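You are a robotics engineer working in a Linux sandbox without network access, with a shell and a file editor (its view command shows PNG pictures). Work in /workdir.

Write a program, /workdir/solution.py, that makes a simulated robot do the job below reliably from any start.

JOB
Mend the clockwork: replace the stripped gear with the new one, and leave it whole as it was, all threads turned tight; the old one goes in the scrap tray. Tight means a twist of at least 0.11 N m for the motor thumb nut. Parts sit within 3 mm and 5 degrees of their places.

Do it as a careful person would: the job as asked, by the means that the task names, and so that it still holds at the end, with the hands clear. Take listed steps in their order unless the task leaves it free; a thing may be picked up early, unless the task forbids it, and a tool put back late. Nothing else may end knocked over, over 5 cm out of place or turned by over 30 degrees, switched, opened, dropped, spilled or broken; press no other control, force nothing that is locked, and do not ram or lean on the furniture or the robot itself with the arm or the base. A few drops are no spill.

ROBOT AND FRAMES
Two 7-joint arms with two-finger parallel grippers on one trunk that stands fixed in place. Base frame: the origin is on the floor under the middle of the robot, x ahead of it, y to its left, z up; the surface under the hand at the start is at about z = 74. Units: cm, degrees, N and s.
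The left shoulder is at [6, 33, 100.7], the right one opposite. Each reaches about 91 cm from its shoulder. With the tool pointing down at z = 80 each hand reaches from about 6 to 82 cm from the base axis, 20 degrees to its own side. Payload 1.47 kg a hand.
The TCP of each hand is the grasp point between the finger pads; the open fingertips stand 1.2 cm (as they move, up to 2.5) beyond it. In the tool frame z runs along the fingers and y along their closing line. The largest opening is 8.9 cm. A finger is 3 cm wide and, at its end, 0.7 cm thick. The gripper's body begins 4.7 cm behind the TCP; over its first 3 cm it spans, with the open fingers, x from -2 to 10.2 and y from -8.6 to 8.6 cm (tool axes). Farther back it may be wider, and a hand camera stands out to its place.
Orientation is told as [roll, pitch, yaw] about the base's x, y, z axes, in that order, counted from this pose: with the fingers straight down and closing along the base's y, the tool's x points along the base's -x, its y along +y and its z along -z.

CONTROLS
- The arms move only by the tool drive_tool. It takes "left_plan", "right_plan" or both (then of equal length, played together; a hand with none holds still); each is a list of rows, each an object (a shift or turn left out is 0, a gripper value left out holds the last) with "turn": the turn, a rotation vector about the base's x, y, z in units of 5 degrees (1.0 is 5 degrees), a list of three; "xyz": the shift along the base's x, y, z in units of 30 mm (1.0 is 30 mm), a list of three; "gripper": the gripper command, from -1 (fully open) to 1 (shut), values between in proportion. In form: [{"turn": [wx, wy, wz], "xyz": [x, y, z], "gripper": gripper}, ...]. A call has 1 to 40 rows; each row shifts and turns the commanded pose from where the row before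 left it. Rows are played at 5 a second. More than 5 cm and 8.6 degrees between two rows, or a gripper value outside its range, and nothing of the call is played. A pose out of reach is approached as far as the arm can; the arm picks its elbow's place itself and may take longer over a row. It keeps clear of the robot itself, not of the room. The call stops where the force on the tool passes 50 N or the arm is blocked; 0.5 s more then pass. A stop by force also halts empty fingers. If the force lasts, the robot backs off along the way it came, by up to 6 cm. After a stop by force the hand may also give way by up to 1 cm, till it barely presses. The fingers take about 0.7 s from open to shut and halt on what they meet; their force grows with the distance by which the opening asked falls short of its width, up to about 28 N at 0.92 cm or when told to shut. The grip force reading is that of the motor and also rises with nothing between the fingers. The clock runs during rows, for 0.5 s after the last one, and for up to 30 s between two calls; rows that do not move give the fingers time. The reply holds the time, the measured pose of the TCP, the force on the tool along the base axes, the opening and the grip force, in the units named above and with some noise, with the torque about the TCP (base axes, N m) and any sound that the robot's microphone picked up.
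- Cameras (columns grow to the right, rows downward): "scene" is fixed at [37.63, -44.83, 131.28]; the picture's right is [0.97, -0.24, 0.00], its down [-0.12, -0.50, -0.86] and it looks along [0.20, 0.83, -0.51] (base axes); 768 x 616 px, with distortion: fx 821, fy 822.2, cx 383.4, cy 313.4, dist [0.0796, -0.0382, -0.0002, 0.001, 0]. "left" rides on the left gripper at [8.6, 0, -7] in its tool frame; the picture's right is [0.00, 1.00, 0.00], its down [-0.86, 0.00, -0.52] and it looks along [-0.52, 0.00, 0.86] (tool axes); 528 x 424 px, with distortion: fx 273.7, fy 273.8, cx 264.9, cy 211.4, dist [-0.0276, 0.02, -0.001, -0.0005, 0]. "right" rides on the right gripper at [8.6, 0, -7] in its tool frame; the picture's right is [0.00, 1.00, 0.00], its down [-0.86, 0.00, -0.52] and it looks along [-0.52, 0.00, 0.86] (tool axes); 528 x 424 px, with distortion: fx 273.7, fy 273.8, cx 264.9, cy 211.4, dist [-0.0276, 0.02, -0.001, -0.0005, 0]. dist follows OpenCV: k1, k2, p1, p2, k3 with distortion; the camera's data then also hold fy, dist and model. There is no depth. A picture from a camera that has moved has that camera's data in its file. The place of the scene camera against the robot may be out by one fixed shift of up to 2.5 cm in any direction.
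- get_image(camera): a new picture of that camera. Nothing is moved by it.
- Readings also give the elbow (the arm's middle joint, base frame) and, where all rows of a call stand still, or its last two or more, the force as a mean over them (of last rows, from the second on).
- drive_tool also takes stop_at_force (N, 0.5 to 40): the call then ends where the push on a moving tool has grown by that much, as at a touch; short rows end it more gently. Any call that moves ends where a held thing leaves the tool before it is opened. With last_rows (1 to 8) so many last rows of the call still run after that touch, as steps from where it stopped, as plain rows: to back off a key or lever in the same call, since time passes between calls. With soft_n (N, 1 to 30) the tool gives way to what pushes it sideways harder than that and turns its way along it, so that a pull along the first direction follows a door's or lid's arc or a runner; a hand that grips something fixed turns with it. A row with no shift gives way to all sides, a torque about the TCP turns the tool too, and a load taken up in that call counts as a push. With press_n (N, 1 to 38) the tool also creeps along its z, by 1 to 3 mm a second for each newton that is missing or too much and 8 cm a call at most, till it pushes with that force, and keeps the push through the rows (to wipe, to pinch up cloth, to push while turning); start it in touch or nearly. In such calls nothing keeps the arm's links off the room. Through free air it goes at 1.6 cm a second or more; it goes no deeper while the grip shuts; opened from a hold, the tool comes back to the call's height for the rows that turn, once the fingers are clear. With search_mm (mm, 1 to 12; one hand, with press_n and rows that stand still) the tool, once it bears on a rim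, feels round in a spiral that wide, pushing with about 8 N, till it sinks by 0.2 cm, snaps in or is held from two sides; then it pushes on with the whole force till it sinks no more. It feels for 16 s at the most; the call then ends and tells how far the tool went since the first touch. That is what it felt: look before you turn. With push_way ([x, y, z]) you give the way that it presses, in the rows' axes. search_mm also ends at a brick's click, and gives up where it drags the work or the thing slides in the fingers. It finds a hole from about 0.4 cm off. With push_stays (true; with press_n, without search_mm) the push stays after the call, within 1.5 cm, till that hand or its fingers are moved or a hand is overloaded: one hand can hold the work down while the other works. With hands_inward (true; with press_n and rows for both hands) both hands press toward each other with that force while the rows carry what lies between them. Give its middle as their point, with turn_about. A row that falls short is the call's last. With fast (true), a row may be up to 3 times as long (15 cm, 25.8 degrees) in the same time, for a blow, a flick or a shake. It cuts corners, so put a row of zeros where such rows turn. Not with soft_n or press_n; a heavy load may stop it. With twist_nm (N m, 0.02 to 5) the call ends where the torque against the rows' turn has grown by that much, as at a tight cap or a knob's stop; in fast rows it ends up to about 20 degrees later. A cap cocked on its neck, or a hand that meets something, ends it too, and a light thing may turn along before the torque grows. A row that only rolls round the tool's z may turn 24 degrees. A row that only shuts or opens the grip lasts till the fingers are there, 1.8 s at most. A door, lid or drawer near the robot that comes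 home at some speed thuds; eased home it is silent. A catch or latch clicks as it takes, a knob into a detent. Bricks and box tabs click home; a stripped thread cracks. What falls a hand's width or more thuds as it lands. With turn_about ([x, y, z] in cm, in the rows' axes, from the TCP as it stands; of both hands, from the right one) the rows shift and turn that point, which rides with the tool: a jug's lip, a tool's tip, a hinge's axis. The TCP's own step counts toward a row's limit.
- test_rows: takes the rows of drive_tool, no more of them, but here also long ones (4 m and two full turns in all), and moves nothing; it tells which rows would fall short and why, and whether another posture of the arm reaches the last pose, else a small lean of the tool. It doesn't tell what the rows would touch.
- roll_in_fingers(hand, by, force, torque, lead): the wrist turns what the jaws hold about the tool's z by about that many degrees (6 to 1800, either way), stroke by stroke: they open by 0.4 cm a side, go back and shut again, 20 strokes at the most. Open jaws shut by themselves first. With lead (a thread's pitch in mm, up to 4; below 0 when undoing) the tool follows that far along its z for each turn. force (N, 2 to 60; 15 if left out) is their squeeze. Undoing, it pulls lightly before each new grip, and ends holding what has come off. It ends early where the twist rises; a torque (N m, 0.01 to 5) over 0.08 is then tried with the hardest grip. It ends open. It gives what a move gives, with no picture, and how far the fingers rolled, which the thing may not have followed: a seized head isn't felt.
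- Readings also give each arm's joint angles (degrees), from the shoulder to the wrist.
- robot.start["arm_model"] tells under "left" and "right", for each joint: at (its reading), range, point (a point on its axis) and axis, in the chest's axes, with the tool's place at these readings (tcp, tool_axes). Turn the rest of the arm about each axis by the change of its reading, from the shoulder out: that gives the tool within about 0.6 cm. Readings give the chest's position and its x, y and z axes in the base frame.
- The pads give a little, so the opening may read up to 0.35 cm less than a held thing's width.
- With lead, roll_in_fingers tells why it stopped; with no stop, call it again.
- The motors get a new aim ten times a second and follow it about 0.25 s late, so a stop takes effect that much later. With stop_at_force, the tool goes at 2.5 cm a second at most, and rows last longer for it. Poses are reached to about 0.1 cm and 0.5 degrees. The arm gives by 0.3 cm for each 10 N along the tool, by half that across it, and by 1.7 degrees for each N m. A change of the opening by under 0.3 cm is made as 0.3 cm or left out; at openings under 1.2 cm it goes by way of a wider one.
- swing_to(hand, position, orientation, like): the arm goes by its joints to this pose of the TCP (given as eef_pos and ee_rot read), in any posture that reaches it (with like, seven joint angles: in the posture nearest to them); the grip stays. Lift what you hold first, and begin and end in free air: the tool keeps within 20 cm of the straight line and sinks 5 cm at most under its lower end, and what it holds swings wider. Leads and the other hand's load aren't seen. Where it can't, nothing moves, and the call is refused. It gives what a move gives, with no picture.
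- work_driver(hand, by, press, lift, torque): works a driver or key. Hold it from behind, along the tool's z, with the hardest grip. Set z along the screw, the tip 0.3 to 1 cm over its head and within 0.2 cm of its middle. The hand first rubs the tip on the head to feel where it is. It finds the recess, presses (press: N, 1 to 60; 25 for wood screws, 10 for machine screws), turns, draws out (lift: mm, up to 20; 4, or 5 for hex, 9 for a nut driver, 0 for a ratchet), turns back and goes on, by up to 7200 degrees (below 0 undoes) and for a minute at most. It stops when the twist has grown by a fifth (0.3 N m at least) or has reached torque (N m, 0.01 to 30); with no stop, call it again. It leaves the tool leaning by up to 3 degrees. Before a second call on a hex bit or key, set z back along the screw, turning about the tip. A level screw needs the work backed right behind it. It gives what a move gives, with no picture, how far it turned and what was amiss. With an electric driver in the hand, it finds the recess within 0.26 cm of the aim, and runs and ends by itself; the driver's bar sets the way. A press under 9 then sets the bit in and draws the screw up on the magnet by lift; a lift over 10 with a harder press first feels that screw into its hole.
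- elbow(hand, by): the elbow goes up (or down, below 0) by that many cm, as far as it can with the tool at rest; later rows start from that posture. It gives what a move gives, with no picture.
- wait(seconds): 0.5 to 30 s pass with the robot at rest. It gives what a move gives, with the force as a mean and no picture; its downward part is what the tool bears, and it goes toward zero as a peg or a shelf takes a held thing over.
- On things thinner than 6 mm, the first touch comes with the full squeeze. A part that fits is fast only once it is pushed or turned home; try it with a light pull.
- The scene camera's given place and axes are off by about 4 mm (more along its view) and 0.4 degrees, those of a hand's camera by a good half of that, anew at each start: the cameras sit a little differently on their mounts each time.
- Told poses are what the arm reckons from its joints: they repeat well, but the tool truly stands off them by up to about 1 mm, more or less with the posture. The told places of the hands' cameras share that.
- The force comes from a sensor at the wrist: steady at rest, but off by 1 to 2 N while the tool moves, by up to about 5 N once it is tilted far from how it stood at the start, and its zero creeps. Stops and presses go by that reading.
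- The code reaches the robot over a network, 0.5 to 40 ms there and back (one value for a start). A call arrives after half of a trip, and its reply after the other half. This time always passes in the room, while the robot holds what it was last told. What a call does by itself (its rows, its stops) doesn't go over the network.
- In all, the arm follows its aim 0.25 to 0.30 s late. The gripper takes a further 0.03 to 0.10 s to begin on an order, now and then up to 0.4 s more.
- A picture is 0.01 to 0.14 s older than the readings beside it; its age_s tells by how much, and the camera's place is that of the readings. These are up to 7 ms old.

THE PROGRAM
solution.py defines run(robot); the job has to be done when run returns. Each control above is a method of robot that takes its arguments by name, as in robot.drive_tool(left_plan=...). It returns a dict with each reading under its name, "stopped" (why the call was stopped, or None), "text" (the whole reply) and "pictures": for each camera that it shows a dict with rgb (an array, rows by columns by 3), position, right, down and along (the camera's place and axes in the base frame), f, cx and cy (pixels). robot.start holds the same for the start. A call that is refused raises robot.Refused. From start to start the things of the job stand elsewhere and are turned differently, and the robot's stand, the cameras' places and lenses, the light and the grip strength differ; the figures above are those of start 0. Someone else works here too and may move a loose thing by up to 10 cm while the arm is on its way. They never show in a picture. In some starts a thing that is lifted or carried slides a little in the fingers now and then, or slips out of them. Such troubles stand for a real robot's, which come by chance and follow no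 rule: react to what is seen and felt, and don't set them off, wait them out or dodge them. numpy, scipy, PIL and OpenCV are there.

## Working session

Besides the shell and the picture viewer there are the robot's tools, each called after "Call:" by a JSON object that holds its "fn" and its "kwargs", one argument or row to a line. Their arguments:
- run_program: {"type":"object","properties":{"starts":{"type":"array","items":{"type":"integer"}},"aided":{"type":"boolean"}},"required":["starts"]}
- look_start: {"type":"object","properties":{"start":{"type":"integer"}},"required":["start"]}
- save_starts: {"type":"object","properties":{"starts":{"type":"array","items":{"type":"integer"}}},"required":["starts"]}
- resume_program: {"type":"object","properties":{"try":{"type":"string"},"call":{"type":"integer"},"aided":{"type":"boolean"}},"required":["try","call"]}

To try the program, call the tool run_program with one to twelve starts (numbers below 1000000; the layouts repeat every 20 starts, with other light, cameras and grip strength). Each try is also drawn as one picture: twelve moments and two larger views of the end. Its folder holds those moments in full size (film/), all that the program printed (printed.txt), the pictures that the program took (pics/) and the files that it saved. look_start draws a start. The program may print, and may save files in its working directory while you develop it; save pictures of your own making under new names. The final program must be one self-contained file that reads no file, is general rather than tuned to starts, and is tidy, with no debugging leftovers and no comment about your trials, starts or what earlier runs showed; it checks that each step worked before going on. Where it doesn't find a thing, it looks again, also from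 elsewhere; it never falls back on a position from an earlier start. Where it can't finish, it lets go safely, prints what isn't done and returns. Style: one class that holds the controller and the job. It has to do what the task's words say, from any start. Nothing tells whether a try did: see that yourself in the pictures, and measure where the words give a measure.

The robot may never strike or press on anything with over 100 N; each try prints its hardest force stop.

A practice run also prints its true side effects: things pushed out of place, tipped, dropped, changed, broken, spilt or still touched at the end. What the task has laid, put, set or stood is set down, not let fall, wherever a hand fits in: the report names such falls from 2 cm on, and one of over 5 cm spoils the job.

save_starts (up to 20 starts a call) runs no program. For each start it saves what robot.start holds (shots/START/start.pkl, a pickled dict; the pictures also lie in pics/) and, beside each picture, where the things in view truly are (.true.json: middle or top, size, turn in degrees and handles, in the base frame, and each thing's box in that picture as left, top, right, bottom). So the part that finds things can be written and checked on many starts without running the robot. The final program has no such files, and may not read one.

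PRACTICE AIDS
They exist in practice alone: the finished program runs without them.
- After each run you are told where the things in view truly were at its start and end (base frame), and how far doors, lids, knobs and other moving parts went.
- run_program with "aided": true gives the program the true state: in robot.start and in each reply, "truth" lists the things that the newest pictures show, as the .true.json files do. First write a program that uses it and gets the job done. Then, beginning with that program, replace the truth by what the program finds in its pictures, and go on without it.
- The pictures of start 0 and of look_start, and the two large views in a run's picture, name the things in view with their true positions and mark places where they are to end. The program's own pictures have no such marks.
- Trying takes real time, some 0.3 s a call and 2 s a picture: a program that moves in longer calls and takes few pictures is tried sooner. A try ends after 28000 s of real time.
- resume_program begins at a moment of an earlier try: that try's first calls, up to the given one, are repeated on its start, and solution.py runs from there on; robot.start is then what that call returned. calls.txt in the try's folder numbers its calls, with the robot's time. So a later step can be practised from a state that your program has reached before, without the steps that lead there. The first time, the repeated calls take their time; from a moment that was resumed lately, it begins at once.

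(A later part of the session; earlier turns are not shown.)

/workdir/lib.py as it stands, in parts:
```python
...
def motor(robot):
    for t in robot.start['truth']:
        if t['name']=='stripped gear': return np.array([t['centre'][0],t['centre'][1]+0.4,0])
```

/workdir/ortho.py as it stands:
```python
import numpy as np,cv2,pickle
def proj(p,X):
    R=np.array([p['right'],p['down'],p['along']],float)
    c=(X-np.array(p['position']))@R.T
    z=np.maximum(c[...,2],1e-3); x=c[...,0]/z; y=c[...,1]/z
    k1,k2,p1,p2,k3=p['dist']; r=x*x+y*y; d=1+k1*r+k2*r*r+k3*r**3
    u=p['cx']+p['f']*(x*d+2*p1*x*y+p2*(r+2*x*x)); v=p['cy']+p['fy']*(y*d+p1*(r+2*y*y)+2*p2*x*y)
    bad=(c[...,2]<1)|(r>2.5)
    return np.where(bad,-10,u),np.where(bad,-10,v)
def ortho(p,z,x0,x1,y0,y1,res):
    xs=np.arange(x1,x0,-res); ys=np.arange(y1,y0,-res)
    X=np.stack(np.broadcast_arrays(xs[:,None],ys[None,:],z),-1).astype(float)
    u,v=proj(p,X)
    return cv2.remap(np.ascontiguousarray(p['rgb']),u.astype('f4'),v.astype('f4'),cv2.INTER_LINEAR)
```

```bash
cd /workdir; python3 - <<'E'
import pickle,glob,numpy as np
for st in (1,9,4):
    print(st)
    for f in sorted(glob.glob(f'runs/008_start{st}/*.pkl')):
        n=f.split('/')[-1][:-4]
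        if not any(k in n for k in('survey','overnut','high_','gear')) or any(k in n for k in ('round','grip','held','fit','aim','over_')): continue
        s=pickle.load(open(f,'rb'))['state']
        print('  ',n,np.round(s['left_eef_pos']).astype(int),round(s['left_ee_rot'][2]),np.round(s['left_joint angles']).astype(int),np.round(s['left_elbow']).astype(int),(s['stopped'] or '')[:60])
E
```

```text
1
   001_survey [ 47  24 102] -60 [-26 -13  35 119   8  72 126] [  5  29 130] 
   002_survey [ 45   0 102] -90 [ -7  12  52  99 -10  74 137] [ 16  30 129] 
   003_survey [ 55  24 100] -90 [-24   6  37 105  -4  70 104] [ 14  33 129] 
   010_overnut [55  5 86] -90 [ -4  30  39 102 -23  56 134] [ 25  31 124] 
   011_overnut2 [55  5 86] 70 [-25  52  72  99 -52  70 -49] [ 30  39 118] 
   016_overnut [55 18 86] -90 [-20  21  40 115 -17  51 119] [ 20  35 127] 
   017_overnut2 [55 18 86] 70 [-46  43  74 112 -47  64 -61] [ 24  44 121] 
   022_high_cover [55 10 86] -90 [-11  26  40 108 -21  54 129] [ 23  33 125] 
   032_high_governor [55  8 86] -90 [ -7  28  39 105 -21  55 131] [ 24  32 125] 
   040_high_stripped [55 11 86] -90 [-14  26  42 109 -22  54 129] [ 23  34 125] 
   050_gear [62 32 88] -90 [-33  26  39 104 -19  57 104] [ 22  39 125] 
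   051_high_new gear [62 32 86] -90 [-32  28  38 105 -20  54 105] [ 22  39 125] 
   059_high_governor [38 12 86] -90 [-16 -10  50 143  10  44 116] [  6  29 130] 
   067_high_cover [44  9 86] -90 [-22   8  55 130 -10  45 130] [ 14  32 129] 
   075_high_nut [38  2 86] -90 [-16  11  61 129 -13  46 144] [ 15  31 129] 
9
   001_survey [ 36  28 107] -16 [  46  -39  -25  130  -16   87 -170] [ -3  45 127] stopped in row 4 (left hand): the arm was blocked (forearm o
   002_survey [ 36  26 107] -23 [  53  -39  -27  130  -17   86 -171] [ -1  46 126] stopped in row 3 (left hand): the arm was blocked; the comma
   003_survey [ 36  26 107] -24 [  50  -37  -26  130  -16   85 -173] [ -1  45 127] stopped in row 2 (left hand): the arm was blocked; the comma
   010_overnut [45  5 86] -90 [ 84  15 -51 123  16  48 113] [ 11  22 128] 
   011_overnut2 [45  5 86] 70 [ 58  11 -24 124   6  46 -79] [ 13  25 129] 
   016_overnut [45 18 86] -90 [111  -7 -90 136 -10  44 118] [ 12  34 130] 
   017_overnut2 [45 18 86] 161 [113 -26 -88 135 -36  52  30] [ 16  43 127] stopped in row 5 (left hand): the arm was blocked (forearm o
   022_high_cover [45 10 86] -90 [105  26 -79 128  33  52  95] [  7  18 127] 
   032_high_governor [45  8 86] -90 [102  24 -74 126  30  52 100] [  8  19 127] 
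   040_high_stripped [45 11 86] -90 [104  20 -78 129  27  49  99] [  8  21 128] 
   050_gear [51 24 88] -90 [ 86  17 -78 127  22  52  84] [ 12  24 128] 
   051_high_new gear [51 24 86] -90 [ 81  20 -73 128  26  49  82] [ 13  23 128] 
   059_high_governor [28 12 86] -90 [ 164   43 -119  155   44   58  100] [-10  24 124] 
   067_high_cover [34  9 86] -90 [ 150   28 -109  145   36   51  104] [ -2  22 127] 
   075_high_nut [28  2 86] -90 [ 159   25 -105  142   32   49  120] [ -2  24 128] 
4
   001_survey [ 47  34 102] -60 [-43 -16  38 121  10  72 110] [  5  28 130] 
   002_survey [ 45  10 102] -90 [-31  -8  59 112   7  72 115] [  7  29 130] 
   003_survey [ 55  34 100] -90 [-40   5  41 107  -3  69  92] [ 13  34 130] 
   010_overnut [55 15 86] -90 [-19  23  42 113 -19  52 123] [ 21  35 126] 
   011_overnut2 [55 15 86] 70 [-43  46  76 110 -50  66 -58] [ 26  44 120] 
   016_overnut [55 28 86] -90 [-32  16  40 120 -14  49 106] [ 18  37 128] 
   017_overnut2 [55 28 86] 70 [-61  38  75 117 -43  60 -74] [ 20  47 123] 
   022_high_cover [55 20 86] -90 [-23  19  40 117 -15  49 115] [ 19  35 127] 
   032_high_governor [55 18 86] -90 [-21  21  41 115 -17  51 119] [ 20  35 127] 
   040_high_stripped [55 21 86] -90 [-26  19  42 117 -17  50 115] [ 19  36 127] 
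   050_gear [51 43 88] -90 [-43   5  31 127  -4  48  80] [ 13  36 129] 
   051_high_new gear [51 43 86] -90 [-43   8  30 128  -5  45  81] [ 14  37 129] 
   059_high_governor [38 22 86] -90 [-22 -20  42 151  19  45  95] [  1  27 130] 
   067_high_cover [44 19 86] -90 [-32  -5  52 140   6  44 107] [  9  30 130] 
   075_high_nut [38 12 86] -90 [-26 -12  60 143  15  44 112] [  5  27 130] 
```

```bash
cd /workdir; python3 - <<'E'
import pickle,numpy as np,cv2
from ortho import *
L=lambda f: pickle.load(open(f,'rb'))
def o(f,z,x0,x1,y0,y1,res=0.025):
    p=L(f)['pictures']['left']; im=ortho(p,z,x0,x1,y0,y1,res)[...,::-1].copy()
    return cv2.convertScaleAbs(im,alpha=1.4)
m=(45.3,16.6)
a=o('runs/008_start2/040_high_stripped.pkl',76,m[0]-9,m[0]+8,m[1]-10,m[1]+10)
b=o('runs/008_start2/022_high_cover.pkl',80.1,m[0]-3,m[0]+3,m[1]-10,m[1]+10)
c=o('runs/008_start2/029_above_cover.pkl',75.1,m[0]-11.5-3,m[0]-11.5+3,m[1]-1.8-10,m[1]-1.8+10)
cv2.imwrite('v/a.png',cv2.resize(np.vstack([a,b,c]),None,fx=1.2,fy=1.2))
print(L('runs/008_start2/029_above_cover.pkl')['truth'])
print({k:v for k,v in L('runs/008_start2/029_above_cover.pkl')['pictures']['left'].items() if k!='rgb'})
E
```

```text
[{'name': 'red spring barrel', 'centre': [49.1, 19.2, 77.5], 'size': [5.3, 5.3, 3.0], 'yaw': -90.0, 'tilt': 0, 'foot_top_z': [76.0, 79.0]}, {'name': 'steel double gear', 'centre': [45.3, 19.2, 78.5], 'size': [3.9, 3.9, 2.7], 'yaw': -90.0, 'tilt': 0, 'foot_top_z': [77.2, 79.9]}, {'name': 'new gear', 'centre': [40.4, 39.2, 75.1], 'size': [3.9, 3.9, 2.2], 'yaw': 39.0, 'tilt': 0, 'foot_top_z': [74.0, 76.2]}, {'name': 'green governor', 'centre': [45.3, 13.3, 79.0], 'size': [2.6, 2.6, 1.7], 'yaw': -90.0, 'tilt': 0, 'foot_top_z': [78.2, 79.9]}, {'name': 'yellow motor cover', 'centre': [33.8, 14.8, 74.5], 'size':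 [15.2, 3.8, 1.1], 'yaw': -90.0, 'tilt': 0, 'foot_top_z': [74.0, 75.1]}, {'name': 'motor winder', 'centre': [49.1, 19.2, 80.5], 'size': [3.4, 1.0, 3.1], 'yaw': -90.0, 'tilt': 0, 'foot_top_z': [79.0, 82.1]}, {'name': 'motor thumb nut', 'centre': [28.4, 11.6, 74.6], 'size': [1.9, 1.9, 1.3], 'yaw': 109.0, 'tilt': 0, 'foot_top_z': [74.0, 75.3]}, {'name': 'motor thumb nut', 'centre': [28.3, 6.7, 74.6], 'size': [1.9, 1.9, 1.3], 'yaw': 109.0, 'tilt': 0, 'foot_top_z': [74.0, 75.3]}, {'name': 'stripped gear', 'centre': [45.3, 16.2, 78.8], 'size': [3.9, 3.9, 2.2], 'yaw': -90.0, 'tilt': 0, 'foot_top_z': [77.7, 79.9]}, {'name': 'motor base', 'centre': [45.3, 16.6, 77.7], 'size': [16.4, 14.0, 7.4], 'yaw': -90.0, 'tilt': 0, 'foot_top_z': [74.0, 81.4]}, {'name': 'scrap tray', 'centre': [31.8, 32.0, 75.1], 'size': [10.0, 8.5, 2.2], 'yaw': -90.0, 'tilt': 0, 'foot_top_z': [74.0, 76.2]}, {'name': 'red buffer beam', 'centre': [27.8, -9.0, 74.5], 'size': [2.2, 5.7, 1.0], 'yaw': -90.0, 'tilt': 0, 'foot_top_z': [74.0, 75.0]}, {'name': 'boiler collar', 'centre': [43.3, -9.5, 74.4], 'size': [2.2, 2.2, 0.9], 'yaw': -90.0, 'tilt': 0, 'foot_top_z': [74.0, 74.9]}, {'name': 'green boiler', 'centre': [35.8, -12.7, 76.3], 'size': [9.4, 3.6, 4.6], 'yaw': -90.0, 'tilt': 0, 'foot_top_z': [74.0, 78.6]}, {'name': 'red buffer beam', 'centre': [27.8, -15.5, 74.5], 'size': [2.2, 5.7, 1.0], 'yaw': -90.0, 'tilt': 0, 'foot_top_z': [74.0, 75.0]}, {'name': 'brass steam dome', 'centre': [35.8, -23.5, 75.0], 'size': [2.2, 2.2, 2.1], 'yaw': -90.0, 'tilt': 0, 'foot_top_z': [74.0, 76.1]}]
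{'position': array([33.81, 22.27, 86.73]), 'right': array([ 1.0e+00, -3.5e-03,  7.0e-04]), 'down': array([-0.0034, -0.8564,  0.5164]), 'along': array([-0.0012, -0.5164, -0.8564]), 'f': 273.7, 'cx': 264.9, 'cy': 211.4, 'fy': 273.8, 'dist': array([-0.0276,  0.02  , -0.001 , -0.0005,  0.    ]), 'model': 'radial', 'age_s': 0.045}
```

View /workdir/v/a.png

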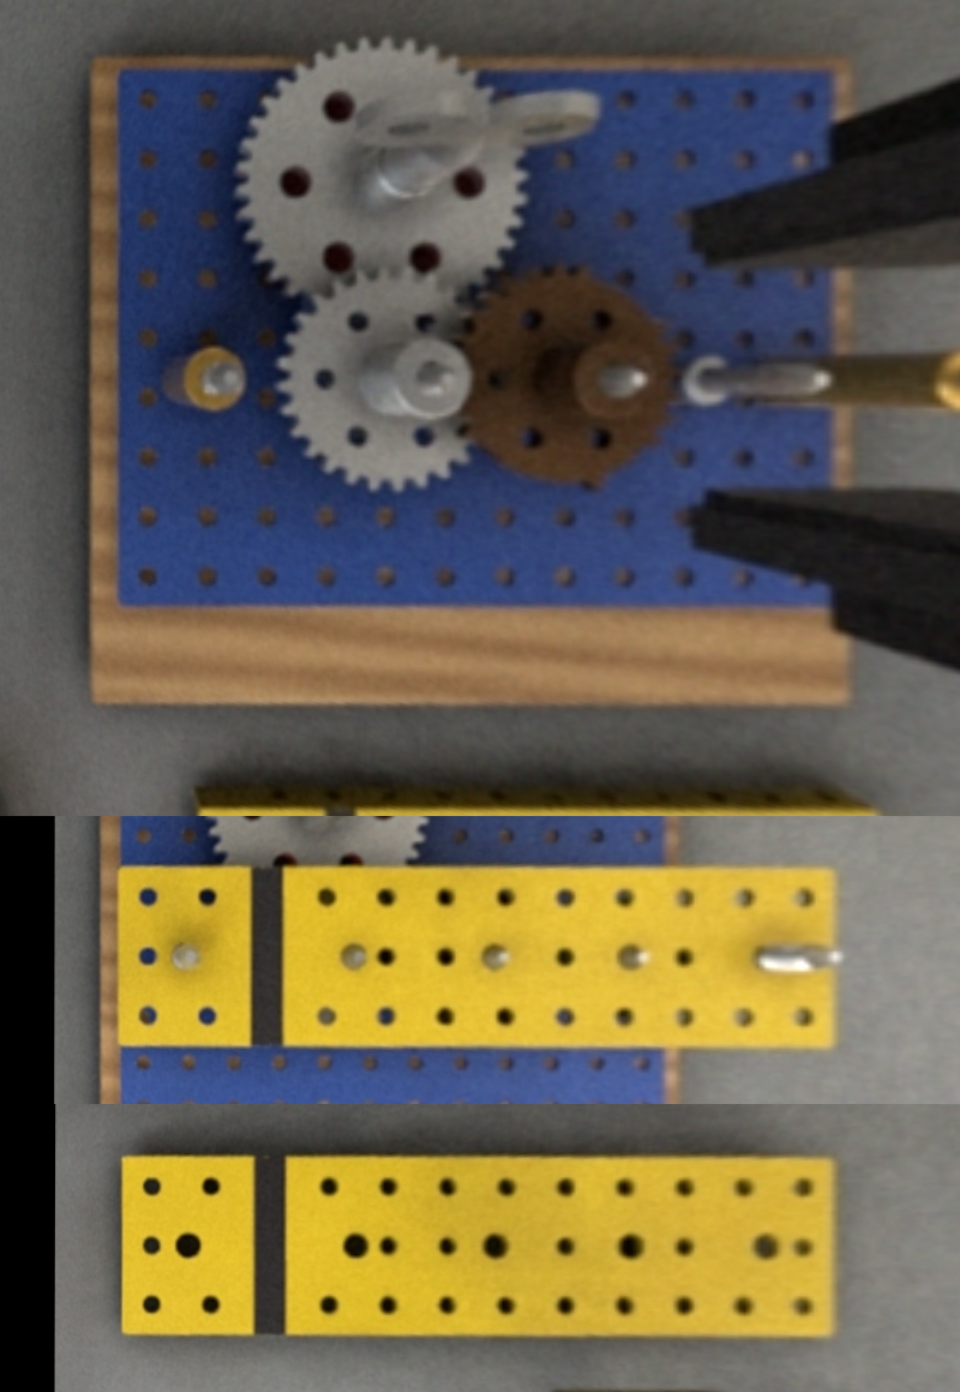

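```bash
cd /workdir; cat > vis.py <<'E'
import numpy as np, cv2, pickle, glob
from scipy.spatial.transform import Rotation as Rot
from scipy.optimize import least_squares
def balance(rgb):
    rgb=cv2.GaussianBlur(np.asarray(rgb,np.float32),(0,0),0.7)+1
    s=rgb[::4,::4].reshape(-1,3); s=s[(s.min(1)>25)&(s.max(1)<235)]
    gain=np.ones(3)
    for limit in (0.3,0.15,0.08):
        b=s*gain; grey=s[np.ptp(b,axis=1)<limit*b.max(1)]
        if len(grey)>100: gain=1/np.median(grey/grey.mean(1,keepdims=True),axis=0)
    return (rgb*gain).astype(np.float32),gain
E
python3 - <<'E'
from vis import *
from ortho import proj
import json
rows={}
def add(k,h): rows.setdefault(k,[]).append(h)
def samp(hsv,p,X):
    u,v=proj(p,np.array(X,float)); 
    if not(5<u<hsv.shape[1]-5 and 5<v<hsv.shape[0]*0.55): return None
    return hsv[int(v),int(u)]
for st in (0,1,2,4,9,16):
    rows={}; gs=[]
    for f in sorted(glob.glob(f'runs/008_start{st}/*.pkl')):
        if st==0 and int(f.split('/')[-1][:3])>10: break
        o=pickle.load(open(f,'rb')); p=o['pictures']['left']; rgb,g=balance(p['rgb']); gs.append(g); hsv=cv2.cvtColor(rgb,cv2.COLOR_RGB2HSV)
        n=f.split('/')[-1]; i=int(n[:3])
        for t in o['truth']:
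            if 'centre' not in t: continue
            c=np.array(t['centre']); z=t['foot_top_z']; L=[]
            if t['name']=='motor base': L=[('wood',[c[0]-6,c[1]+3,75.8]),('blue',[c[0]-4.3,c[1]+5.1,76]),('table',[c[0]-2,c[1]-10.5,74])]
            if t['name']=='yellow motor cover': L=[('yellow',[c[0]+0.63,c[1]+5.1,z[1]])]
            if t['name']=='motor thumb nut': L=[('nut',[c[0]+0.6,c[1],z[1]])]
            if t['name']=='new gear' and z[0]<75: L=[('gear',[c[0]+1.55,c[1],z[0]+0.95])]
            if t['name']=='stripped gear' and i>29: L=[('old',[c[0]+1.55,c[1],z[0]+0.95])]
            if t['name']=='green governor' and i>29: L=[('green',[c[0]+0.8,c[1],z[1]])]
            if t['name']=='scrap tray': L=[('tray',[c[0]+2.6,c[1],74.4])]
            for k,X in L:
                h=samp(hsv,p,X)
                if h is not None: add(k,h)
    print(st,'gain',np.round(np.percentile(gs,[5,95],axis=0),2).tolist())
    for k,v in sorted(rows.items()):
        q=np.percentile(v,[15,50,85],axis=0); print('   %-7s'%k,len(v),'H',q[:,0].round(),'S',q[:,1].round(2),'V',q[:,2].round())
E
```

```text
0 gain [[1.02, 0.99, 0.98], [1.03, 0.99, 1.0]]
   blue    8 H [224. 224. 225.] S [0.55 0.59 0.62] V [81. 84. 87.]
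   gear    3 H [38. 38. 39.] S [0.64 0.65 0.66] V [ 90. 100. 114.]
   nut     11 H [38. 39. 40.] S [0.61 0.63 0.64] V [104. 120. 164.]
   table   6 H [ 44.  63. 164.] S [0.02 0.31 0.69] V [ 70.  94. 134.]
   tray    4 H [14. 18. 19.] S [0.53 0.7  0.74] V [131. 136. 146.]
   wood    9 H [30. 31. 31.] S [0.45 0.46 0.48] V [104. 107. 109.]
   yellow  8 H [39. 47. 48.] S [0.62 0.82 0.85] V [ 68.  88. 113.]
1 gain [[0.98, 1.0, 1.01], [0.99, 1.0, 1.02]]
   blue    44 H [223. 224. 224.] S [0.59 0.61 0.62] V [108. 115. 123.]
   gear    7 H [38. 39. 39.] S [0.6  0.63 0.64] V [129. 150. 168.]
   green   12 H [ 96. 123. 125.] S [0.31 0.36 0.53] V [ 86.  95. 114.]
   nut     31 H [39. 39. 40.] S [0.56 0.59 0.63] V [129. 202. 221.]
   old     13 H [25. 26. 27.] S [0.47 0.51 0.54] V [55. 63. 74.]
   table   13 H [ 43.  46. 175.] S [0.01 0.01 0.59] V [ 95.  98. 156.]
   tray    8 H [18. 19. 20.] S [0.72 0.77 0.79] V [ 98. 106. 162.]
   wood    55 H [31. 31. 32.] S [0.42 0.44 0.46] V [137. 146. 156.]
   yellow  53 H [47. 48. 49.] S [0.73 0.78 0.79] V [139. 163. 177.]
2 gain [[0.98, 0.99, 1.01], [1.0, 1.0, 1.03]]
   blue    44 H [224. 224. 225.] S [0.59 0.61 0.64] V [ 97. 106. 112.]
   gear    7 H [38. 38. 40.] S [0.64 0.65 0.66] V [ 99. 122. 137.]
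   green   12 H [ 92. 122. 124.] S [0.3  0.37 0.55] V [ 69.  80. 101.]
   nut     32 H [37. 39. 40.] S [0.6  0.64 0.72] V [100. 128. 182.]
   old     9 H [26. 29. 29.] S [0.55 0.56 0.59] V [41. 47. 51.]
   table   13 H [ 45.  79. 145.] S [0.01 0.01 0.72] V [ 80.  83. 142.]
   tray    7 H [17. 18. 18.] S [0.66 0.68 0.73] V [135. 154. 160.]
   wood    55 H [29. 30. 32.] S [0.44 0.45 0.47] V [118. 125. 132.]
   yellow  53 H [47. 48. 49.] S [0.72 0.79 0.81] V [123. 155. 168.]
4 gain [[1.04, 1.0, 0.95], [1.05, 1.0, 0.97]]
   blue    44 H [223. 224. 225.] S [0.58 0.61 0.63] V [106. 113. 120.]
   gear    7 H [32. 38. 39.] S [0.64 0.89 0.94] V [25. 32. 86.]
   green   12 H [ 90. 124. 126.] S [0.31 0.35 0.55] V [ 74.  98. 115.]
   nut     33 H [38. 39. 39.] S [0.57 0.59 0.61] V [134. 192. 222.]
   old     9 H [25. 27. 28.] S [0.5  0.51 0.54] V [48. 54. 57.]
   table   13 H [ 44.  50. 189.] S [0.01 0.02 0.7 ] V [ 87.  91. 151.]
   tray    8 H [17. 17. 18.] S [0.65 0.67 0.7 ] V [ 94. 154. 161.]
   wood    55 H [30. 30. 31.] S [0.44 0.45 0.5 ] V [122. 137. 146.]
   yellow  53 H [47. 48. 48.] S [0.7  0.78 0.8 ] V [141. 168. 183.]
9 gain [[1.05, 0.98, 0.97], [1.06, 0.98, 0.98]]
   blue    41 H [222. 223. 223.] S [0.63 0.65 0.68] V [138. 149. 155.]
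   gear    14 H [37. 38. 39.] S [0.58 0.62 0.64] V [ 97. 114. 134.]
   green   12 H [ 97. 125. 126.] S [0.45 0.45 0.59] V [ 99. 117. 147.]
   nut     32 H [39. 40. 40.] S [0.6  0.62 0.63] V [158. 182. 198.]
   old     9 H [27. 27. 28.] S [0.55 0.56 0.57] V [56. 66. 71.]
   table   11 H [ 48. 127. 179.] S [0.01 0.01 0.77] V [113. 118. 158.]
   tray    7 H [16. 19. 19.] S [0.72 0.76 0.76] V [ 85. 136. 146.]
   wood    52 H [32. 32. 32.] S [0.43 0.44 0.47] V [162. 175. 188.]
   yellow  54 H [46. 49. 50.] S [0.77 0.79 0.8 ] V [163. 211. 220.]
16 gain [[0.89, 1.03, 1.08], [0.91, 1.03, 1.1]]
   blue    46 H [223. 224. 225.] S [0.61 0.64 0.67] V [113. 120. 128.]
   gear    10 H [38. 39. 40.] S [0.61 0.64 0.66] V [ 90. 107. 127.]
   green   12 H [121. 123. 126.] S [0.42 0.44 0.45] V [74. 88. 99.]
   nut     33 H [39. 40. 41.] S [0.59 0.62 0.64] V [128. 151. 168.]
   old     12 H [28. 28. 30.] S [0.55 0.58 0.62] V [49. 57. 61.]
   table   12 H [ 45.  85. 184.] S [0.01 0.03 0.78] V [ 90.  94. 148.]
   tray    11 H [18. 19. 21.] S [0.62 0.73 0.8 ] V [ 95. 151. 166.]
   wood    55 H [32. 33. 33.] S [0.43 0.44 0.46] V [136. 143. 151.]
   yellow  44 H [48. 49. 50.] S [0.67 0.79 0.82] V [115. 166. 180.]
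```

```bash
cd /workdir; cat >> vis.py <<'E'
COL=dict(blue=(205,245,.35,1),yellow=(44,60,.55,1),brass=(35,44,.42,1),wood=(25,36,.3,.53),orange=(10,23,.55,1),brown=(21,34,.42,.8),green=(100,150,.2,1))
def turn(deg): return Rot.from_euler('z',deg,degrees=True).as_matrix()
def view(p):
    rgb,_=balance(p['rgb']); v=dict(p,rgb=rgb,hsv=cv2.cvtColor(rgb,cv2.COLOR_RGB2HSV))
    v['axes']=Rot.from_matrix(np.array([p['right'],p['down'],p['along']])).as_matrix(); return v
def to_cam(v,X,mount):
    return ((X-v['position'])@v['axes'].T-mount[:3])@Rot.from_rotvec(mount[3:],degrees=True).as_matrix()
def pixels(v,X,mount):
    c=to_cam(v,X,mount); z=np.maximum(c[...,2],1e-3); x=c[...,0]/z; y=c[...,1]/z
    k1,k2,p1,p2,k3=v['dist']; r=np.minimum(x*x+y*y,4); d=1+r*(k1+r*(k2+r*k3))
    return np.stack([v['cx']+v['f']*(x*d+2*p1*x*y+p2*(r+2*x*x)),v['cy']+v['fy']*(y*d+p1*(r+2*y*y)+2*p2*x*y)],-1).astype(np.float32)
def mask(v,k):
    h0,h1,s0,s1=COL[k]; h,s,val=np.moveaxis(v['hsv'],2,0); return ((h>h0)&(h<h1)&(s>s0)&(s<s1)&(val>18)).astype(np.float32)
def grid(hx,hy,res):
    a,b=np.meshgrid(np.arange(-round(hx/res),round(hx/res)+1)*res,np.arange(-round(hy/res),round(hy/res)+1)*res,indexing='ij'); return np.stack([a,b,0*a],-1)
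def rect(v,img,X,mount): return cv2.remap(img,pixels(v,X,mount),None,cv2.INTER_LINEAR)
def dots(v,w,o,R,pts,r,reach,mount,res=0.04):
    pts=np.asarray(pts,float); h=np.abs(pts[:,:2]).max(0)+reach+1; g=grid(h[0],h[1],res); X=o+g@R.T
    im=rect(v,v['rgb']@np.float32(w),X,mount)
    k=np.linalg.norm(grid(r+.3,r+.3,res),axis=2); disc=(k<=r).astype('f4'); ring=((k>r+.14)&(k<r+.28)).astype('f4')
    around=np.maximum(cv2.filter2D(im,-1,ring/ring.sum()),8)
    depth=1-cv2.filter2D(im,-1,disc/disc.sum())/around
    even=cv2.erode(im,ring.astype('u1'))/around
    out=[]; n=round(reach/res)
    for i,p in enumerate(pts):
        a,b=np.round((p[:2]-g[0,0,:2])/res).astype(int); win=np.where(even>.55,depth,0)[a-n:a+n+1,b-n:b+n+1] if 0 else (depth[a-n:a+n+1,b-n:b+n+1]*(even[a-n:a+n+1,b-n:b+n+1]>.55))
        da,db=np.unravel_index(win.argmax(),win.shape)
        if win[da,db]<.3: continue
        a+=da-n; b+=db-n; m=3; wgt=depth[a-m:a+m+1,b-m:b+m+1]
        if wgt.max()>depth[a,b]: continue
        pa,pb=depth[a-2:a+3:2,b],depth[a,b-2:b+3:2]
        off=[res*(q[0]-q[2])/(q[0]-2*q[1]+q[2]) for q in (pa,pb)]
        c=to_cam(v,X[a,b]+R[:,:2]@off,mount); out.append((i,c[:2]/c[2],depth[a,b]))
    return out
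PL=np.array([[0.95+1.27*i,1.27*j,0] for i in range(-4,5) for j in np.arange(-5.5,6)])
CV=np.array([[1.27*i,1.27*j,0] for i in (-1,0,1) for j in np.arange(-5.5,6) if j!=3.5 and (i or j in(5.5,1.5,.5,-1.5,-3.5,-5.5))])
E
cat > t1.py <<'E'
from vis import *
np.set_printoptions(precision=3,suppress=True,linewidth=150)
L=lambda f: pickle.load(open(f,'rb'))
allres={}
for st in (1,2,4,9,16):
    fs=sorted(glob.glob(f'runs/008_start{st}/*calib.pkl')); V=[view(L(f)['pictures']['left']) for f in fs]
    m=np.array([t['centre'] for t in L(fs[-1])['truth'] if t['name']=='motor base'][0]); mount=np.zeros(6); x=np.r_[mount,m[0],m[1],0,m[0],m[1],0,75.9]
    for it in range(3):
        obs=[]
        for v in V:
            for k,(w,P,z) in enumerate((((-1,0,1),PL,x[12]),((1,0,-1),CV,80.05))):
                d=dots(v,w,np.r_[x[6+3*k:8+3*k],z],turn(x[8+3*k]),P,.2,.5 if it==0 else .2,x[:6])
                if d: obs.append((v,k,np.array([a[0] for a in d]),np.array([a[1] for a in d])))
        def res(x,split=False):
            r=[]
            for v,k,idx,ray in obs:
                X=np.r_[x[6+3*k:8+3*k],(x[12],80.05)[k]]+(PL,CV)[k][idx]@turn(x[8+3*k]).T; c=to_cam(v,X,x[:6]); r.append((c[:,:2]-ray*c[:,2:]))
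            return r if split else np.concatenate(r).ravel()
        x=least_squares(res,x,loss='soft_l1',f_scale=.03).x
    r=res(x,True)
    print(st,'mount',x[:6],'plate',x[6:9]-[m[0],m[1],0],'cover',x[9:12]-[m[0],m[1],0],'z',x[12].round(3))
    print('   ',[(o[1],len(q),np.median(np.linalg.norm(q,axis=1)).round(3),q.mean(0).round(2).tolist()) for o,q in zip(obs,r)])
E
python3 t1.py
```

```text
1 mount [ 0.101 -0.124  0.018  0.215 -0.47   0.542] plate [-0.033 -0.023 -0.598] cover [ 0.017 -0.023 -0.608] z 75.874
    [(0, 27, np.float64(0.025), [0.0, 0.02]), (1, 24, np.float64(0.03), [-0.0, 0.02]), (0, 25, np.float64(0.028), [-0.02, -0.0]), (1, 23, np.float64(0.027), [-0.02, -0.01]), (0, 26, np.float64(0.013), [-0.01, -0.01]), (1, 23, np.float64(0.014), [-0.01, -0.0]), (0, 28, np.float64(0.017), [0.02, -0.01]), (1, 24, np.float64(0.014), [0.01, -0.01]), (0, 38, np.float64(0.009), [0.0, -0.0]), (1, 23, np.float64(0.006), [-0.0, 0.0]), (0, 31, np.float64(0.012), [0.01, -0.0]), (1, 25, np.float64(0.012), [0.01, 0.0])]
2 mount [-0.108  0.062 -0.307  0.018  0.476 -0.842] plate [-0.023  0.029  0.996] cover [0.02  0.022 1.021] z 75.87
    [(0, 28, np.float64(0.011), [-0.0, 0.01]), (1, 24, np.float64(0.017), [-0.0, 0.01]), (0, 25, np.float64(0.019), [-0.01, -0.02]), (1, 23, np.float64(0.023), [-0.01, -0.01]), (0, 26, np.float64(0.038), [0.0, 0.04]), (1, 24, np.float64(0.038), [-0.0, 0.04]), (0, 27, np.float64(0.024), [-0.0, -0.02]), (1, 25, np.float64(0.026), [-0.01, -0.03]), (0, 37, np.float64(0.009), [0.0, -0.0]), (1, 23, np.float64(0.007), [-0.0, 0.0]), (0, 31, np.float64(0.021), [0.02, 0.0]), (1, 25, np.float64(0.012), [0.01, -0.0])]
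4 mount [-0.136  0.035  0.303 -0.078 -0.275  0.643] plate [-0.013 -0.055 -0.512] cover [ 0.027 -0.053 -0.517] z 75.869
    [(0, 28, np.float64(0.039), [0.03, -0.02]), (1, 24, np.float64(0.025), [0.02, -0.02]), (0, 24, np.float64(0.022), [-0.01, 0.02]), (1, 23, np.float64(0.026), [-0.02, 0.02]), (0, 25, np.float64(0.015), [-0.01, 0.01]), (1, 24, np.float64(0.019), [-0.01, 0.01]), (0, 27, np.float64(0.02), [0.01, -0.01]), (1, 24, np.float64(0.019), [-0.0, -0.02]), (0, 37, np.float64(0.009), [-0.0, -0.0]), (1, 23, np.float64(0.013), [-0.01, -0.01]), (0, 32, np.float64(0.016), [0.01, 0.01]), (1, 25, np.float64(0.013), [0.01, 0.01])]
9 mount [-0.145  0.062  0.16  -0.042  0.078  0.206] plate [-0.108 -0.003 -0.043] cover [-0.059 -0.008 -0.022] z 75.868
    [(0, 29, np.float64(0.03), [-0.0, -0.03]), (0, 32, np.float64(0.019), [-0.01, 0.0]), (0, 32, np.float64(0.031), [0.02, 0.02]), (0, 27, np.float64(0.017), [-0.01, 0.0]), (1, 25, np.float64(0.01), [-0.0, 0.0]), (0, 37, np.float64(0.01), [0.0, -0.01]), (1, 23, np.float64(0.014), [0.0, -0.01]), (0, 32, np.float64(0.009), [-0.01, 0.0]), (1, 25, np.float64(0.017), [0.01, 0.01])]
16 mount [ 0.013  0.115  0.017 -0.171 -0.367  0.616] plate [-0.086 -0.044 -0.565] cover [-0.032 -0.039 -0.607] z 75.868
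    [(0, 28, np.float64(0.021), [-0.02, -0.01]), (1, 24, np.float64(0.018), [-0.01, -0.01]), (0, 24, np.float64(0.02), [0.02, -0.01]), (1, 23, np.float64(0.021), [0.02, -0.01]), (0, 26, np.float64(0.011), [0.0, -0.0]), (1, 23, np.float64(0.015), [0.0, 0.0]), (0, 27, np.float64(0.009), [-0.01, -0.0]), (1, 24, np.float64(0.015), [-0.0, -0.01]), (0, 37, np.float64(0.012), [0.01, 0.01]), (1, 24, np.float64(0.012), [0.01, 0.01]), (0, 32, np.float64(0.013), [-0.01, 0.0]), (1, 25, np.float64(0.012), [-0.0, 0.01])]
```

```bash
cd /workdir; sed -i 's/0.95+1.27\*i/1.0+1.27*i/' vis.py; cat > t2.py <<'E'
from vis import *
np.set_printoptions(precision=3,suppress=True,linewidth=150)
L=lambda f: pickle.load(open(f,'rb'))
def calib(st):
    fs=sorted(glob.glob(f'runs/008_start{st}/*calib.pkl')); V=[view(L(f)['pictures']['left']) for f in fs]
    m=np.array([t['centre'] for t in L(fs[-1])['truth'] if t['name']=='motor base'][0]); x=np.r_[np.zeros(6),m[0],m[1],0]
    for it in range(2):
        obs=[]
        for v in V:
            for k,(w,P,z) in enumerate((((-1,0,1),PL,75.87),((1,0,-1),CV,80.05))):
                d=dots(v,w,np.r_[x[6:8],z],turn(x[8]),P,.2,.5 if it==0 else .2,x[:6])
                if d: obs.append((v,P[[a[0] for a in d]]+[0,0,z],np.array([a[1] for a in d])))
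        def res(x):
            r=[]
            for v,P,ray in obs:
                c=to_cam(v,np.r_[x[6:8],0]+P@turn(x[8]).T,x[:6]); r.append((c[:,:2]-ray*c[:,2:]).ravel())
            return np.r_[np.concatenate(r),x[:6]/.25*.2]
        x=least_squares(res,x,loss='soft_l1',f_scale=.1).x
    print(st,x[:6],x[6:]-[m[0],m[1],0]); return x[:6]
def on_plane(v,ray,z,mount):
    Rm=Rot.from_rotvec(mount[3:],degrees=True).as_matrix(); o=v['position']+mount[:3]@v['axes']; d=(Rm@np.r_[ray,1])@v['axes']
    return o+d*(z-o[2])/d[2]
def fit(v,P,ray,o,yaw,mount,full=False):
    def res(x):
        R=turn(x[3])@Rot.from_rotvec(np.r_[x[4:],0],degrees=True).as_matrix(); c=to_cam(v,x[:3]+P@R.T,mount)
        return np.r_[(c[:,:2]-ray*c[:,2:]).ravel(),(x[2]-o[2])*(0 if full else 10),x[4:]*(0 if full else 10)]
    return least_squares(res,np.r_[o,yaw,0,0],loss='soft_l1',f_scale=.03)
if __name__=='__main__':
  M={}
  for st in (1,2,4,9,16):
    mount=M[st]=calib(st)
    for f in sorted(glob.glob(f'runs/008_start{st}/*cover.pkl')):
        if not any(k in f for k in ('above','high','held','aim')): continue
        o=L(f); v=view(o['pictures']['left']); t=[t for t in o['truth'] if 'cover' in t['name']]
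        if not t: continue
        t=t[0]; c=np.r_[t['centre'][:2],t['foot_top_z'][1]-.05]
        d=dots(v,(1,0,-1),c,turn(t['yaw']+90),CV,.2,.4,mount)
        if len(d)<6: print(f,len(d)); continue
        s=fit(v,CV[[a[0] for a in d]],np.array([a[1] for a in d]),c,t['yaw']+90,mount,True); x=s.x
        B=np.array([[0,y,0] for y in (-6.2,-3.3,-.4,2.6,6.2)]); big=dots(v,(1,0,-1),x[:3],turn(x[3]),B,.28,.15,mount)
        print('  ',f[-18:-4],len(d),x-np.r_[c,t['yaw']+90,0,0],np.std(s.fun).round(3),[((on_plane(v,a[1],x[2],mount)-x[:3])@turn(x[3]))[1].round(2).item() for a in big] if 'above' in f else '')
  pickle.dump(M,open('mounts.pkl','wb'))
E
python3 t2.py
```

```text
1 [-0.011 -0.122 -0.001  0.205 -0.018  0.071] [-0.036 -0.026 -0.051]
   022_high_cover 26 [-0.019  0.039  0.003 -0.037 -0.097 -0.059] 0.005 
   026_held_cover 25 [ 0.045  0.038  0.04  -0.084 -0.293  0.319] 0.015 
   29_above_cover 27 [ 0.046 -0.004  0.01  -0.11  -0.185  0.013] 0.005 [-6.21, -3.3, -0.39, 6.2]
   067_high_cover 27 [ 0.044 -0.015  0.002 -0.083 -0.05  -0.019] 0.005 
   071_held_cover 28 [-0.    -0.051  0.062 -0.064 -0.311  0.163] 0.006 
   /072_aim_cover 27 [-0.018  0.05   0.045 -0.107 -0.295 -0.048] 0.008 
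2 [-0.025  0.071 -0.324  0.029  0.037 -0.118] [-0.04   0.029  0.143]
   022_high_cover 26 [ 0.061  0.044  0.037 -0.03   0.02  -0.043] 0.006 
   026_held_cover 26 [ 0.033  0.053  0.022 -0.074 -0.127  0.048] 0.009 
   29_above_cover 27 [ 0.031 -0.042 -0.006 -0.05   0.008  0.04 ] 0.005 [-6.18, -3.3, -0.4, 2.61, 6.2]
   067_high_cover 24 [ 0.011  0.004 -0.056 -0.035  0.067 -0.039] 0.004 
   071_held_cover 27 [ 0.048 -0.034  0.026  0.536 -0.169  0.116] 0.006 
   /072_aim_cover 28 [ 0.102  0.005  0.035  0.506 -0.031 -0.004] 0.01 
4 [-0.197  0.064  0.283 -0.017  0.034  0.187] [-0.019 -0.058 -0.024]
   022_high_cover 26 [-0.01  -0.134  0.024  0.08   0.006 -0.121] 0.006 
   026_held_cover 26 [-0.015 -0.019 -0.031  0.032 -0.107  0.154] 0.012 
   29_above_cover 27 [ 0.012 -0.071 -0.033 -0.005 -0.078  0.021] 0.005 [-6.2, -3.3, -0.4, 2.6, 6.2]
   067_high_cover 28 [ 0.004 -0.05  -0.042  0.023  0.15   0.116] 0.005 
   071_held_cover 26 [-0.011 -0.059  0.016  0.05  -0.177  0.046] 0.005 
   /072_aim_cover 27 [-0.005 -0.07   0.034  0.035 -0.077  0.014] 0.007 
9 [-0.135  0.047  0.157 -0.094  0.097  0.014] [-0.113 -0.006  0.143]
   022_high_cover 26 [-0.003 -0.025  0.008  0.201 -0.165 -0.154] 0.006 
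   026_held_cover 25 [-0.006 -0.002 -0.049 -0.012 -0.305  0.234] 0.009 
   29_above_cover 26 [-0.028 -0.033 -0.034 -0.061 -0.198  0.232] 0.005 [-6.22, -3.31, -0.39, 2.61, 6.2]
   067_high_cover 21 [-0.053 -0.049 -0.033 -0.049 -0.138  0.103] 0.005 
   071_held_cover 24 [ 0.019 -0.009  0.014  0.058 -0.305  0.14 ] 0.006 
   /072_aim_cover 27 [-0.049 -0.018 -0.001 -0.066  0.056  0.117] 0.008 
16 [-0.069  0.155  0.001 -0.07   0.023  0.106] [-0.085 -0.046 -0.015]
   022_high_cover 26 [-0.032 -0.038  0.031  0.023  0.094 -0.338] 0.006 
   026_held_cover 27 [-0.023 -0.014 -0.089  0.032  0.483  0.042] 0.014 
   29_above_cover 26 [-0.032 -0.05   0.005  0.059  0.077  0.25 ] 0.006 [-6.19, -3.3, -0.39, 2.61, 6.2]
   067_high_cover 9 [-0.027  0.021 -0.079 -0.4   -0.114  0.536] 0.003 
   071_held_cover 6 [-0.01  -0.01   0.008  0.396 -0.384 -0.03 ] 0.003 
   /072_aim_cover 7 [-0.023 -0.039 -0.079  0.512 -0.151 -0.153] 0.003 
```

```bash
cd /workdir; mkdir -p dev; cat > core.py <<'E'
"""Mends the clockwork motor: the stripped gear is swapped for the new one.

The left arm does the work and its camera finds and measures everything. Lengths are in cm, angles
in degrees. A pose is (x, y, yaw). The motor's own frame has y along the cover, toward its stripe.
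"""
from collections import namedtuple

import cv2
import numpy as np
from scipy.optimize import least_squares
from scipy.spatial.transform import Rotation

TABLE = 74.0
TRAVEL = TABLE + 12.5           # height of the TCP at which a held part clears the motor
SURVEY = TABLE + 28.0
SHOULDER = np.array([6.0, 33.0])
UPRIGHT_REACH = 69.0            # from the shoulder; farther out the tool has to lean
WRIST = 24.7                    # from the TCP to the wrist's centre
FULL_GAP = 8.9
UP = np.array([0.0, 0.0, 1.0])
LEVEL = np.zeros(3)

# Hue range and saturation range of each material, after white balance.
COLOURS = {
    'blue': (205, 245, 0.35, 1.0), 'yellow': (44, 60, 0.55, 1.0), 'brass': (35, 44, 0.42, 1.0),
    'wood': (25, 36, 0.3, 0.53), 'orange': (10, 23, 0.55, 1.0), 'brown': (21, 34, 0.42, 0.8),
    'green': (100, 150, 0.2, 1.0),
}
# Weights of red, green and blue under which a hole in that material stands out best.
HOLE_CONTRAST = {'blue': (-1, 0, 1), 'yellow': (1, 0, -1), 'brass': (1, 0, 0), 'brown': (1, 0, 0),
                 'green': (0, 1, 0)}

# half: half sizes; bulk, top, grasp: heights of the widest portion, the top and the TCP over the foot;
# width, opening: the jaws' gap on it and round it; seat: y and foot height on the motor.
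Part = namedtuple('Part', 'name colour half bulk top bore grasp width opening seat')
NUT_A = Part('first thumb nut', 'brass', (0.95,), 0.8, 1.3, 0.27, 2.8, 1.87, 3.0, (-6.2, 6.1))
NUT_B = NUT_A._replace(name='second thumb nut', seat=(6.2, 6.1))
COVER = Part('cover', 'yellow', (1.9, 7.62), 0.9, 1.0, 0.2, 2.65, 3.81, 5.0, (0.0, 5.05))
GOVERNOR = Part('governor', 'green', (1.3,), 1.1, 1.7, 0.21, 3.3, 2.6, 3.8, (-3.3, 4.2))
NEW_GEAR = Part('new gear', 'brass', (1.9,), 0.85, 2.2, 0.21, 3.7, 1.29, 2.6, (-0.4, 3.7))
OLD_GEAR = NEW_GEAR._replace(name='stripped gear', colour='brown')
TRAY = Part('scrap tray', 'orange', (5.0, 4.25), 1.5, 2.2, 0, 0, 0, 0, None)
NUTS = (NUT_A, NUT_B)

COVER_GRIP = -1.2               # y of the grip on the cover, clear of the winder
TRAY_FLOOR = 0.4
PLATE_HEIGHT = 1.87
PIN_HEIGHT = 7.4                # the studs' tips
AXLE_HEIGHT = 6.55
PLATE_HOLES = np.array([[1.0 + 1.27 * i, 1.27 * j, 0] for i in range(-4, 5) for j in np.arange(-5.5, 6)])
COVER_HOLES = np.array([[1.27 * i, 1.27 * j, 0] for i in (-1, 0, 1) for j in np.arange(-5.5, 6)
                        if j != 3.5 and (i or j in (5.5, 1.5, 0.5, -1.5, -3.5, -5.5))])

THREAD_LENGTH = 0.5
STROKE = 216                    # one turn of the wrist on a nut
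STROKE_LEAD = 0.08 * STROKE / 360
TIGHT, TIGHT_ENOUGH = 0.18, 0.13    # N m

CELL = 0.5                      # the map of the free table top
MAP_CENTRE, MAP_HALF = np.array([50.0, 20.0, TABLE]), 50.0


def spin(yaw):
    """Matrix of a turn about the vertical."""
    return Rotation.from_euler('z', yaw, degrees=True).as_matrix()


def attitude(yaw, tilt):
    return Rotation.from_rotvec(tilt, degrees=True) * Rotation.from_euler('z', yaw, degrees=True)


def wrap(angle, period=360):
    return (angle + period / 2) % period - period / 2


def point(pose, height, x=0.0, y=0.0):
    """The point (x, y) of a pose's own frame at the given height."""
    return np.array([pose[0], pose[1], height]) + spin(pose[2]) @ [x, y, 0]


def grid(half_x, half_y, step):
    xs, ys = (np.arange(-round(h / step), round(h / step) + 1) * step for h in (half_x, half_y))
    x, y = np.meshgrid(xs, ys, indexing='ij')
    return np.stack([x, y, 0 * x], -1)


def outside(points, half):
    """How far points lie outside a disc or a rectangle about the origin."""
    if len(half) == 1:
        return np.hypot(points[..., 0], points[..., 1]) - half[0]
    return (np.abs(points[..., :2]) - half).max(-1)


class Mender:
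    """The arm's controller, the vision and the job."""

    class Setback(Exception):
        """A step went wrong and may be tried again."""

    def __init__(self, robot):
        self.robot = robot
        self.state = robot.start
        self.yaw = -90.0
        self.lean = LEVEL
        self.read_pose()
        self.mount = np.zeros(6)        # correction of the camera's told place and axes
        self.motor = None
        self.held = None
        self.held_at = None             # where the held part's top should be, in the hand's frame
        self.places = {}                # last known poses of the things off the motor
        self.cells = MAP_CENTRE + grid(MAP_HALF, MAP_HALF, CELL)
        self.free = np.zeros(self.cells.shape[:2], bool)

    def note(self, *words):
        print(*words)

    # ------------------------------------------------------------------ arm

    @property
    def position(self):
        return np.array(self.state['left_eef_pos'], float)

    @property
    def rotation(self):
        return Rotation.from_euler('xyz', self.state['left_ee_rot'], degrees=True)

    @property
    def force(self):
        return np.array(self.state['left_ft_force'], float)

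    @property
    def gap(self):
        return self.state['left_finger_gap']

    def read_pose(self):
        """Takes the measured pose as the commanded one; the yaw stays on the branch nearest to it."""
        _, _, z, w = self.rotation.as_quat()
        self.aim = self.position
        self.yaw += wrap(np.degrees(2 * np.arctan2(z, w)) - self.yaw)
        self.tilt = (self.rotation * attitude(self.yaw, LEVEL).inv()).as_rotvec(degrees=True)

    def drive(self, rows, **guard):
        """Plays rows and returns whether a guard stopped them."""
        self.state = self.robot.drive_tool(left_plan=rows, **guard)
        stopped = self.state['stopped']
        if stopped:
            self.yaw += sum(5 * row['turn'][2] for row in rows if 'turn' in row) / 2
            self.read_pose()
        if self.held and self.gap < self.held.width - 0.4:
            part, self.held = self.held, None
            self.places[part] = np.array([*self.position[:2], self.yaw + 90])
            raise self.Setback(f'the {part.name} slipped out of the fingers')
        if stopped and not guard:
            raise self.Setback(f'the arm was stopped: {stopped}')
        return bool(stopped)

    def move(self, goal, yaw=None, gap=None, step=4.0, **guard):
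        """Goes in a straight line to the goal, with the tool at self.lean; True if a guard stopped it."""
        yaw = self.yaw if yaw is None else yaw
        start = np.r_[self.aim, self.yaw, self.tilt]
        way = np.r_[goal, yaw, self.lean] - start
        count = int(np.ceil(max(np.linalg.norm(way[:3]) / step, (abs(way[3]) + np.linalg.norm(way[4:])) / 8, 1)))
        poses = start + np.linspace(0, 1, count + 1)[:, None] * way
        for first in range(0, count, 39):
            leg = poses[first:first + 40]
            rows = [{'xyz': list((b[:3] - a[:3]) / 3),
                     'turn': list((attitude(b[3], b[4:]) * attitude(a[3], a[4:]).inv()).as_rotvec(degrees=True) / 5)}
                    for a, b in zip(leg, leg[1:])]
            if gap is not None:
                rows[0]['gripper'] = 1 - 2 * gap / FULL_GAP
            before = self.aim, self.yaw, self.tilt
            try:
                if self.drive(rows + [{}], **guard):
                    return True
            except self.Setback:
                if not self.state['stopped']:
                    self.aim, self.yaw, self.tilt = leg[-1, :3], leg[-1, 3], leg[-1, 4:]
                raise
            self.aim, self.yaw, self.tilt = leg[-1, :3], leg[-1, 3], leg[-1, 4:]
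        if np.linalg.norm(self.force) < 1.5:
            self.aim = self.aim + 0.3 * (self.position - self.aim)
        return False
E
```

```text
(no output)
```

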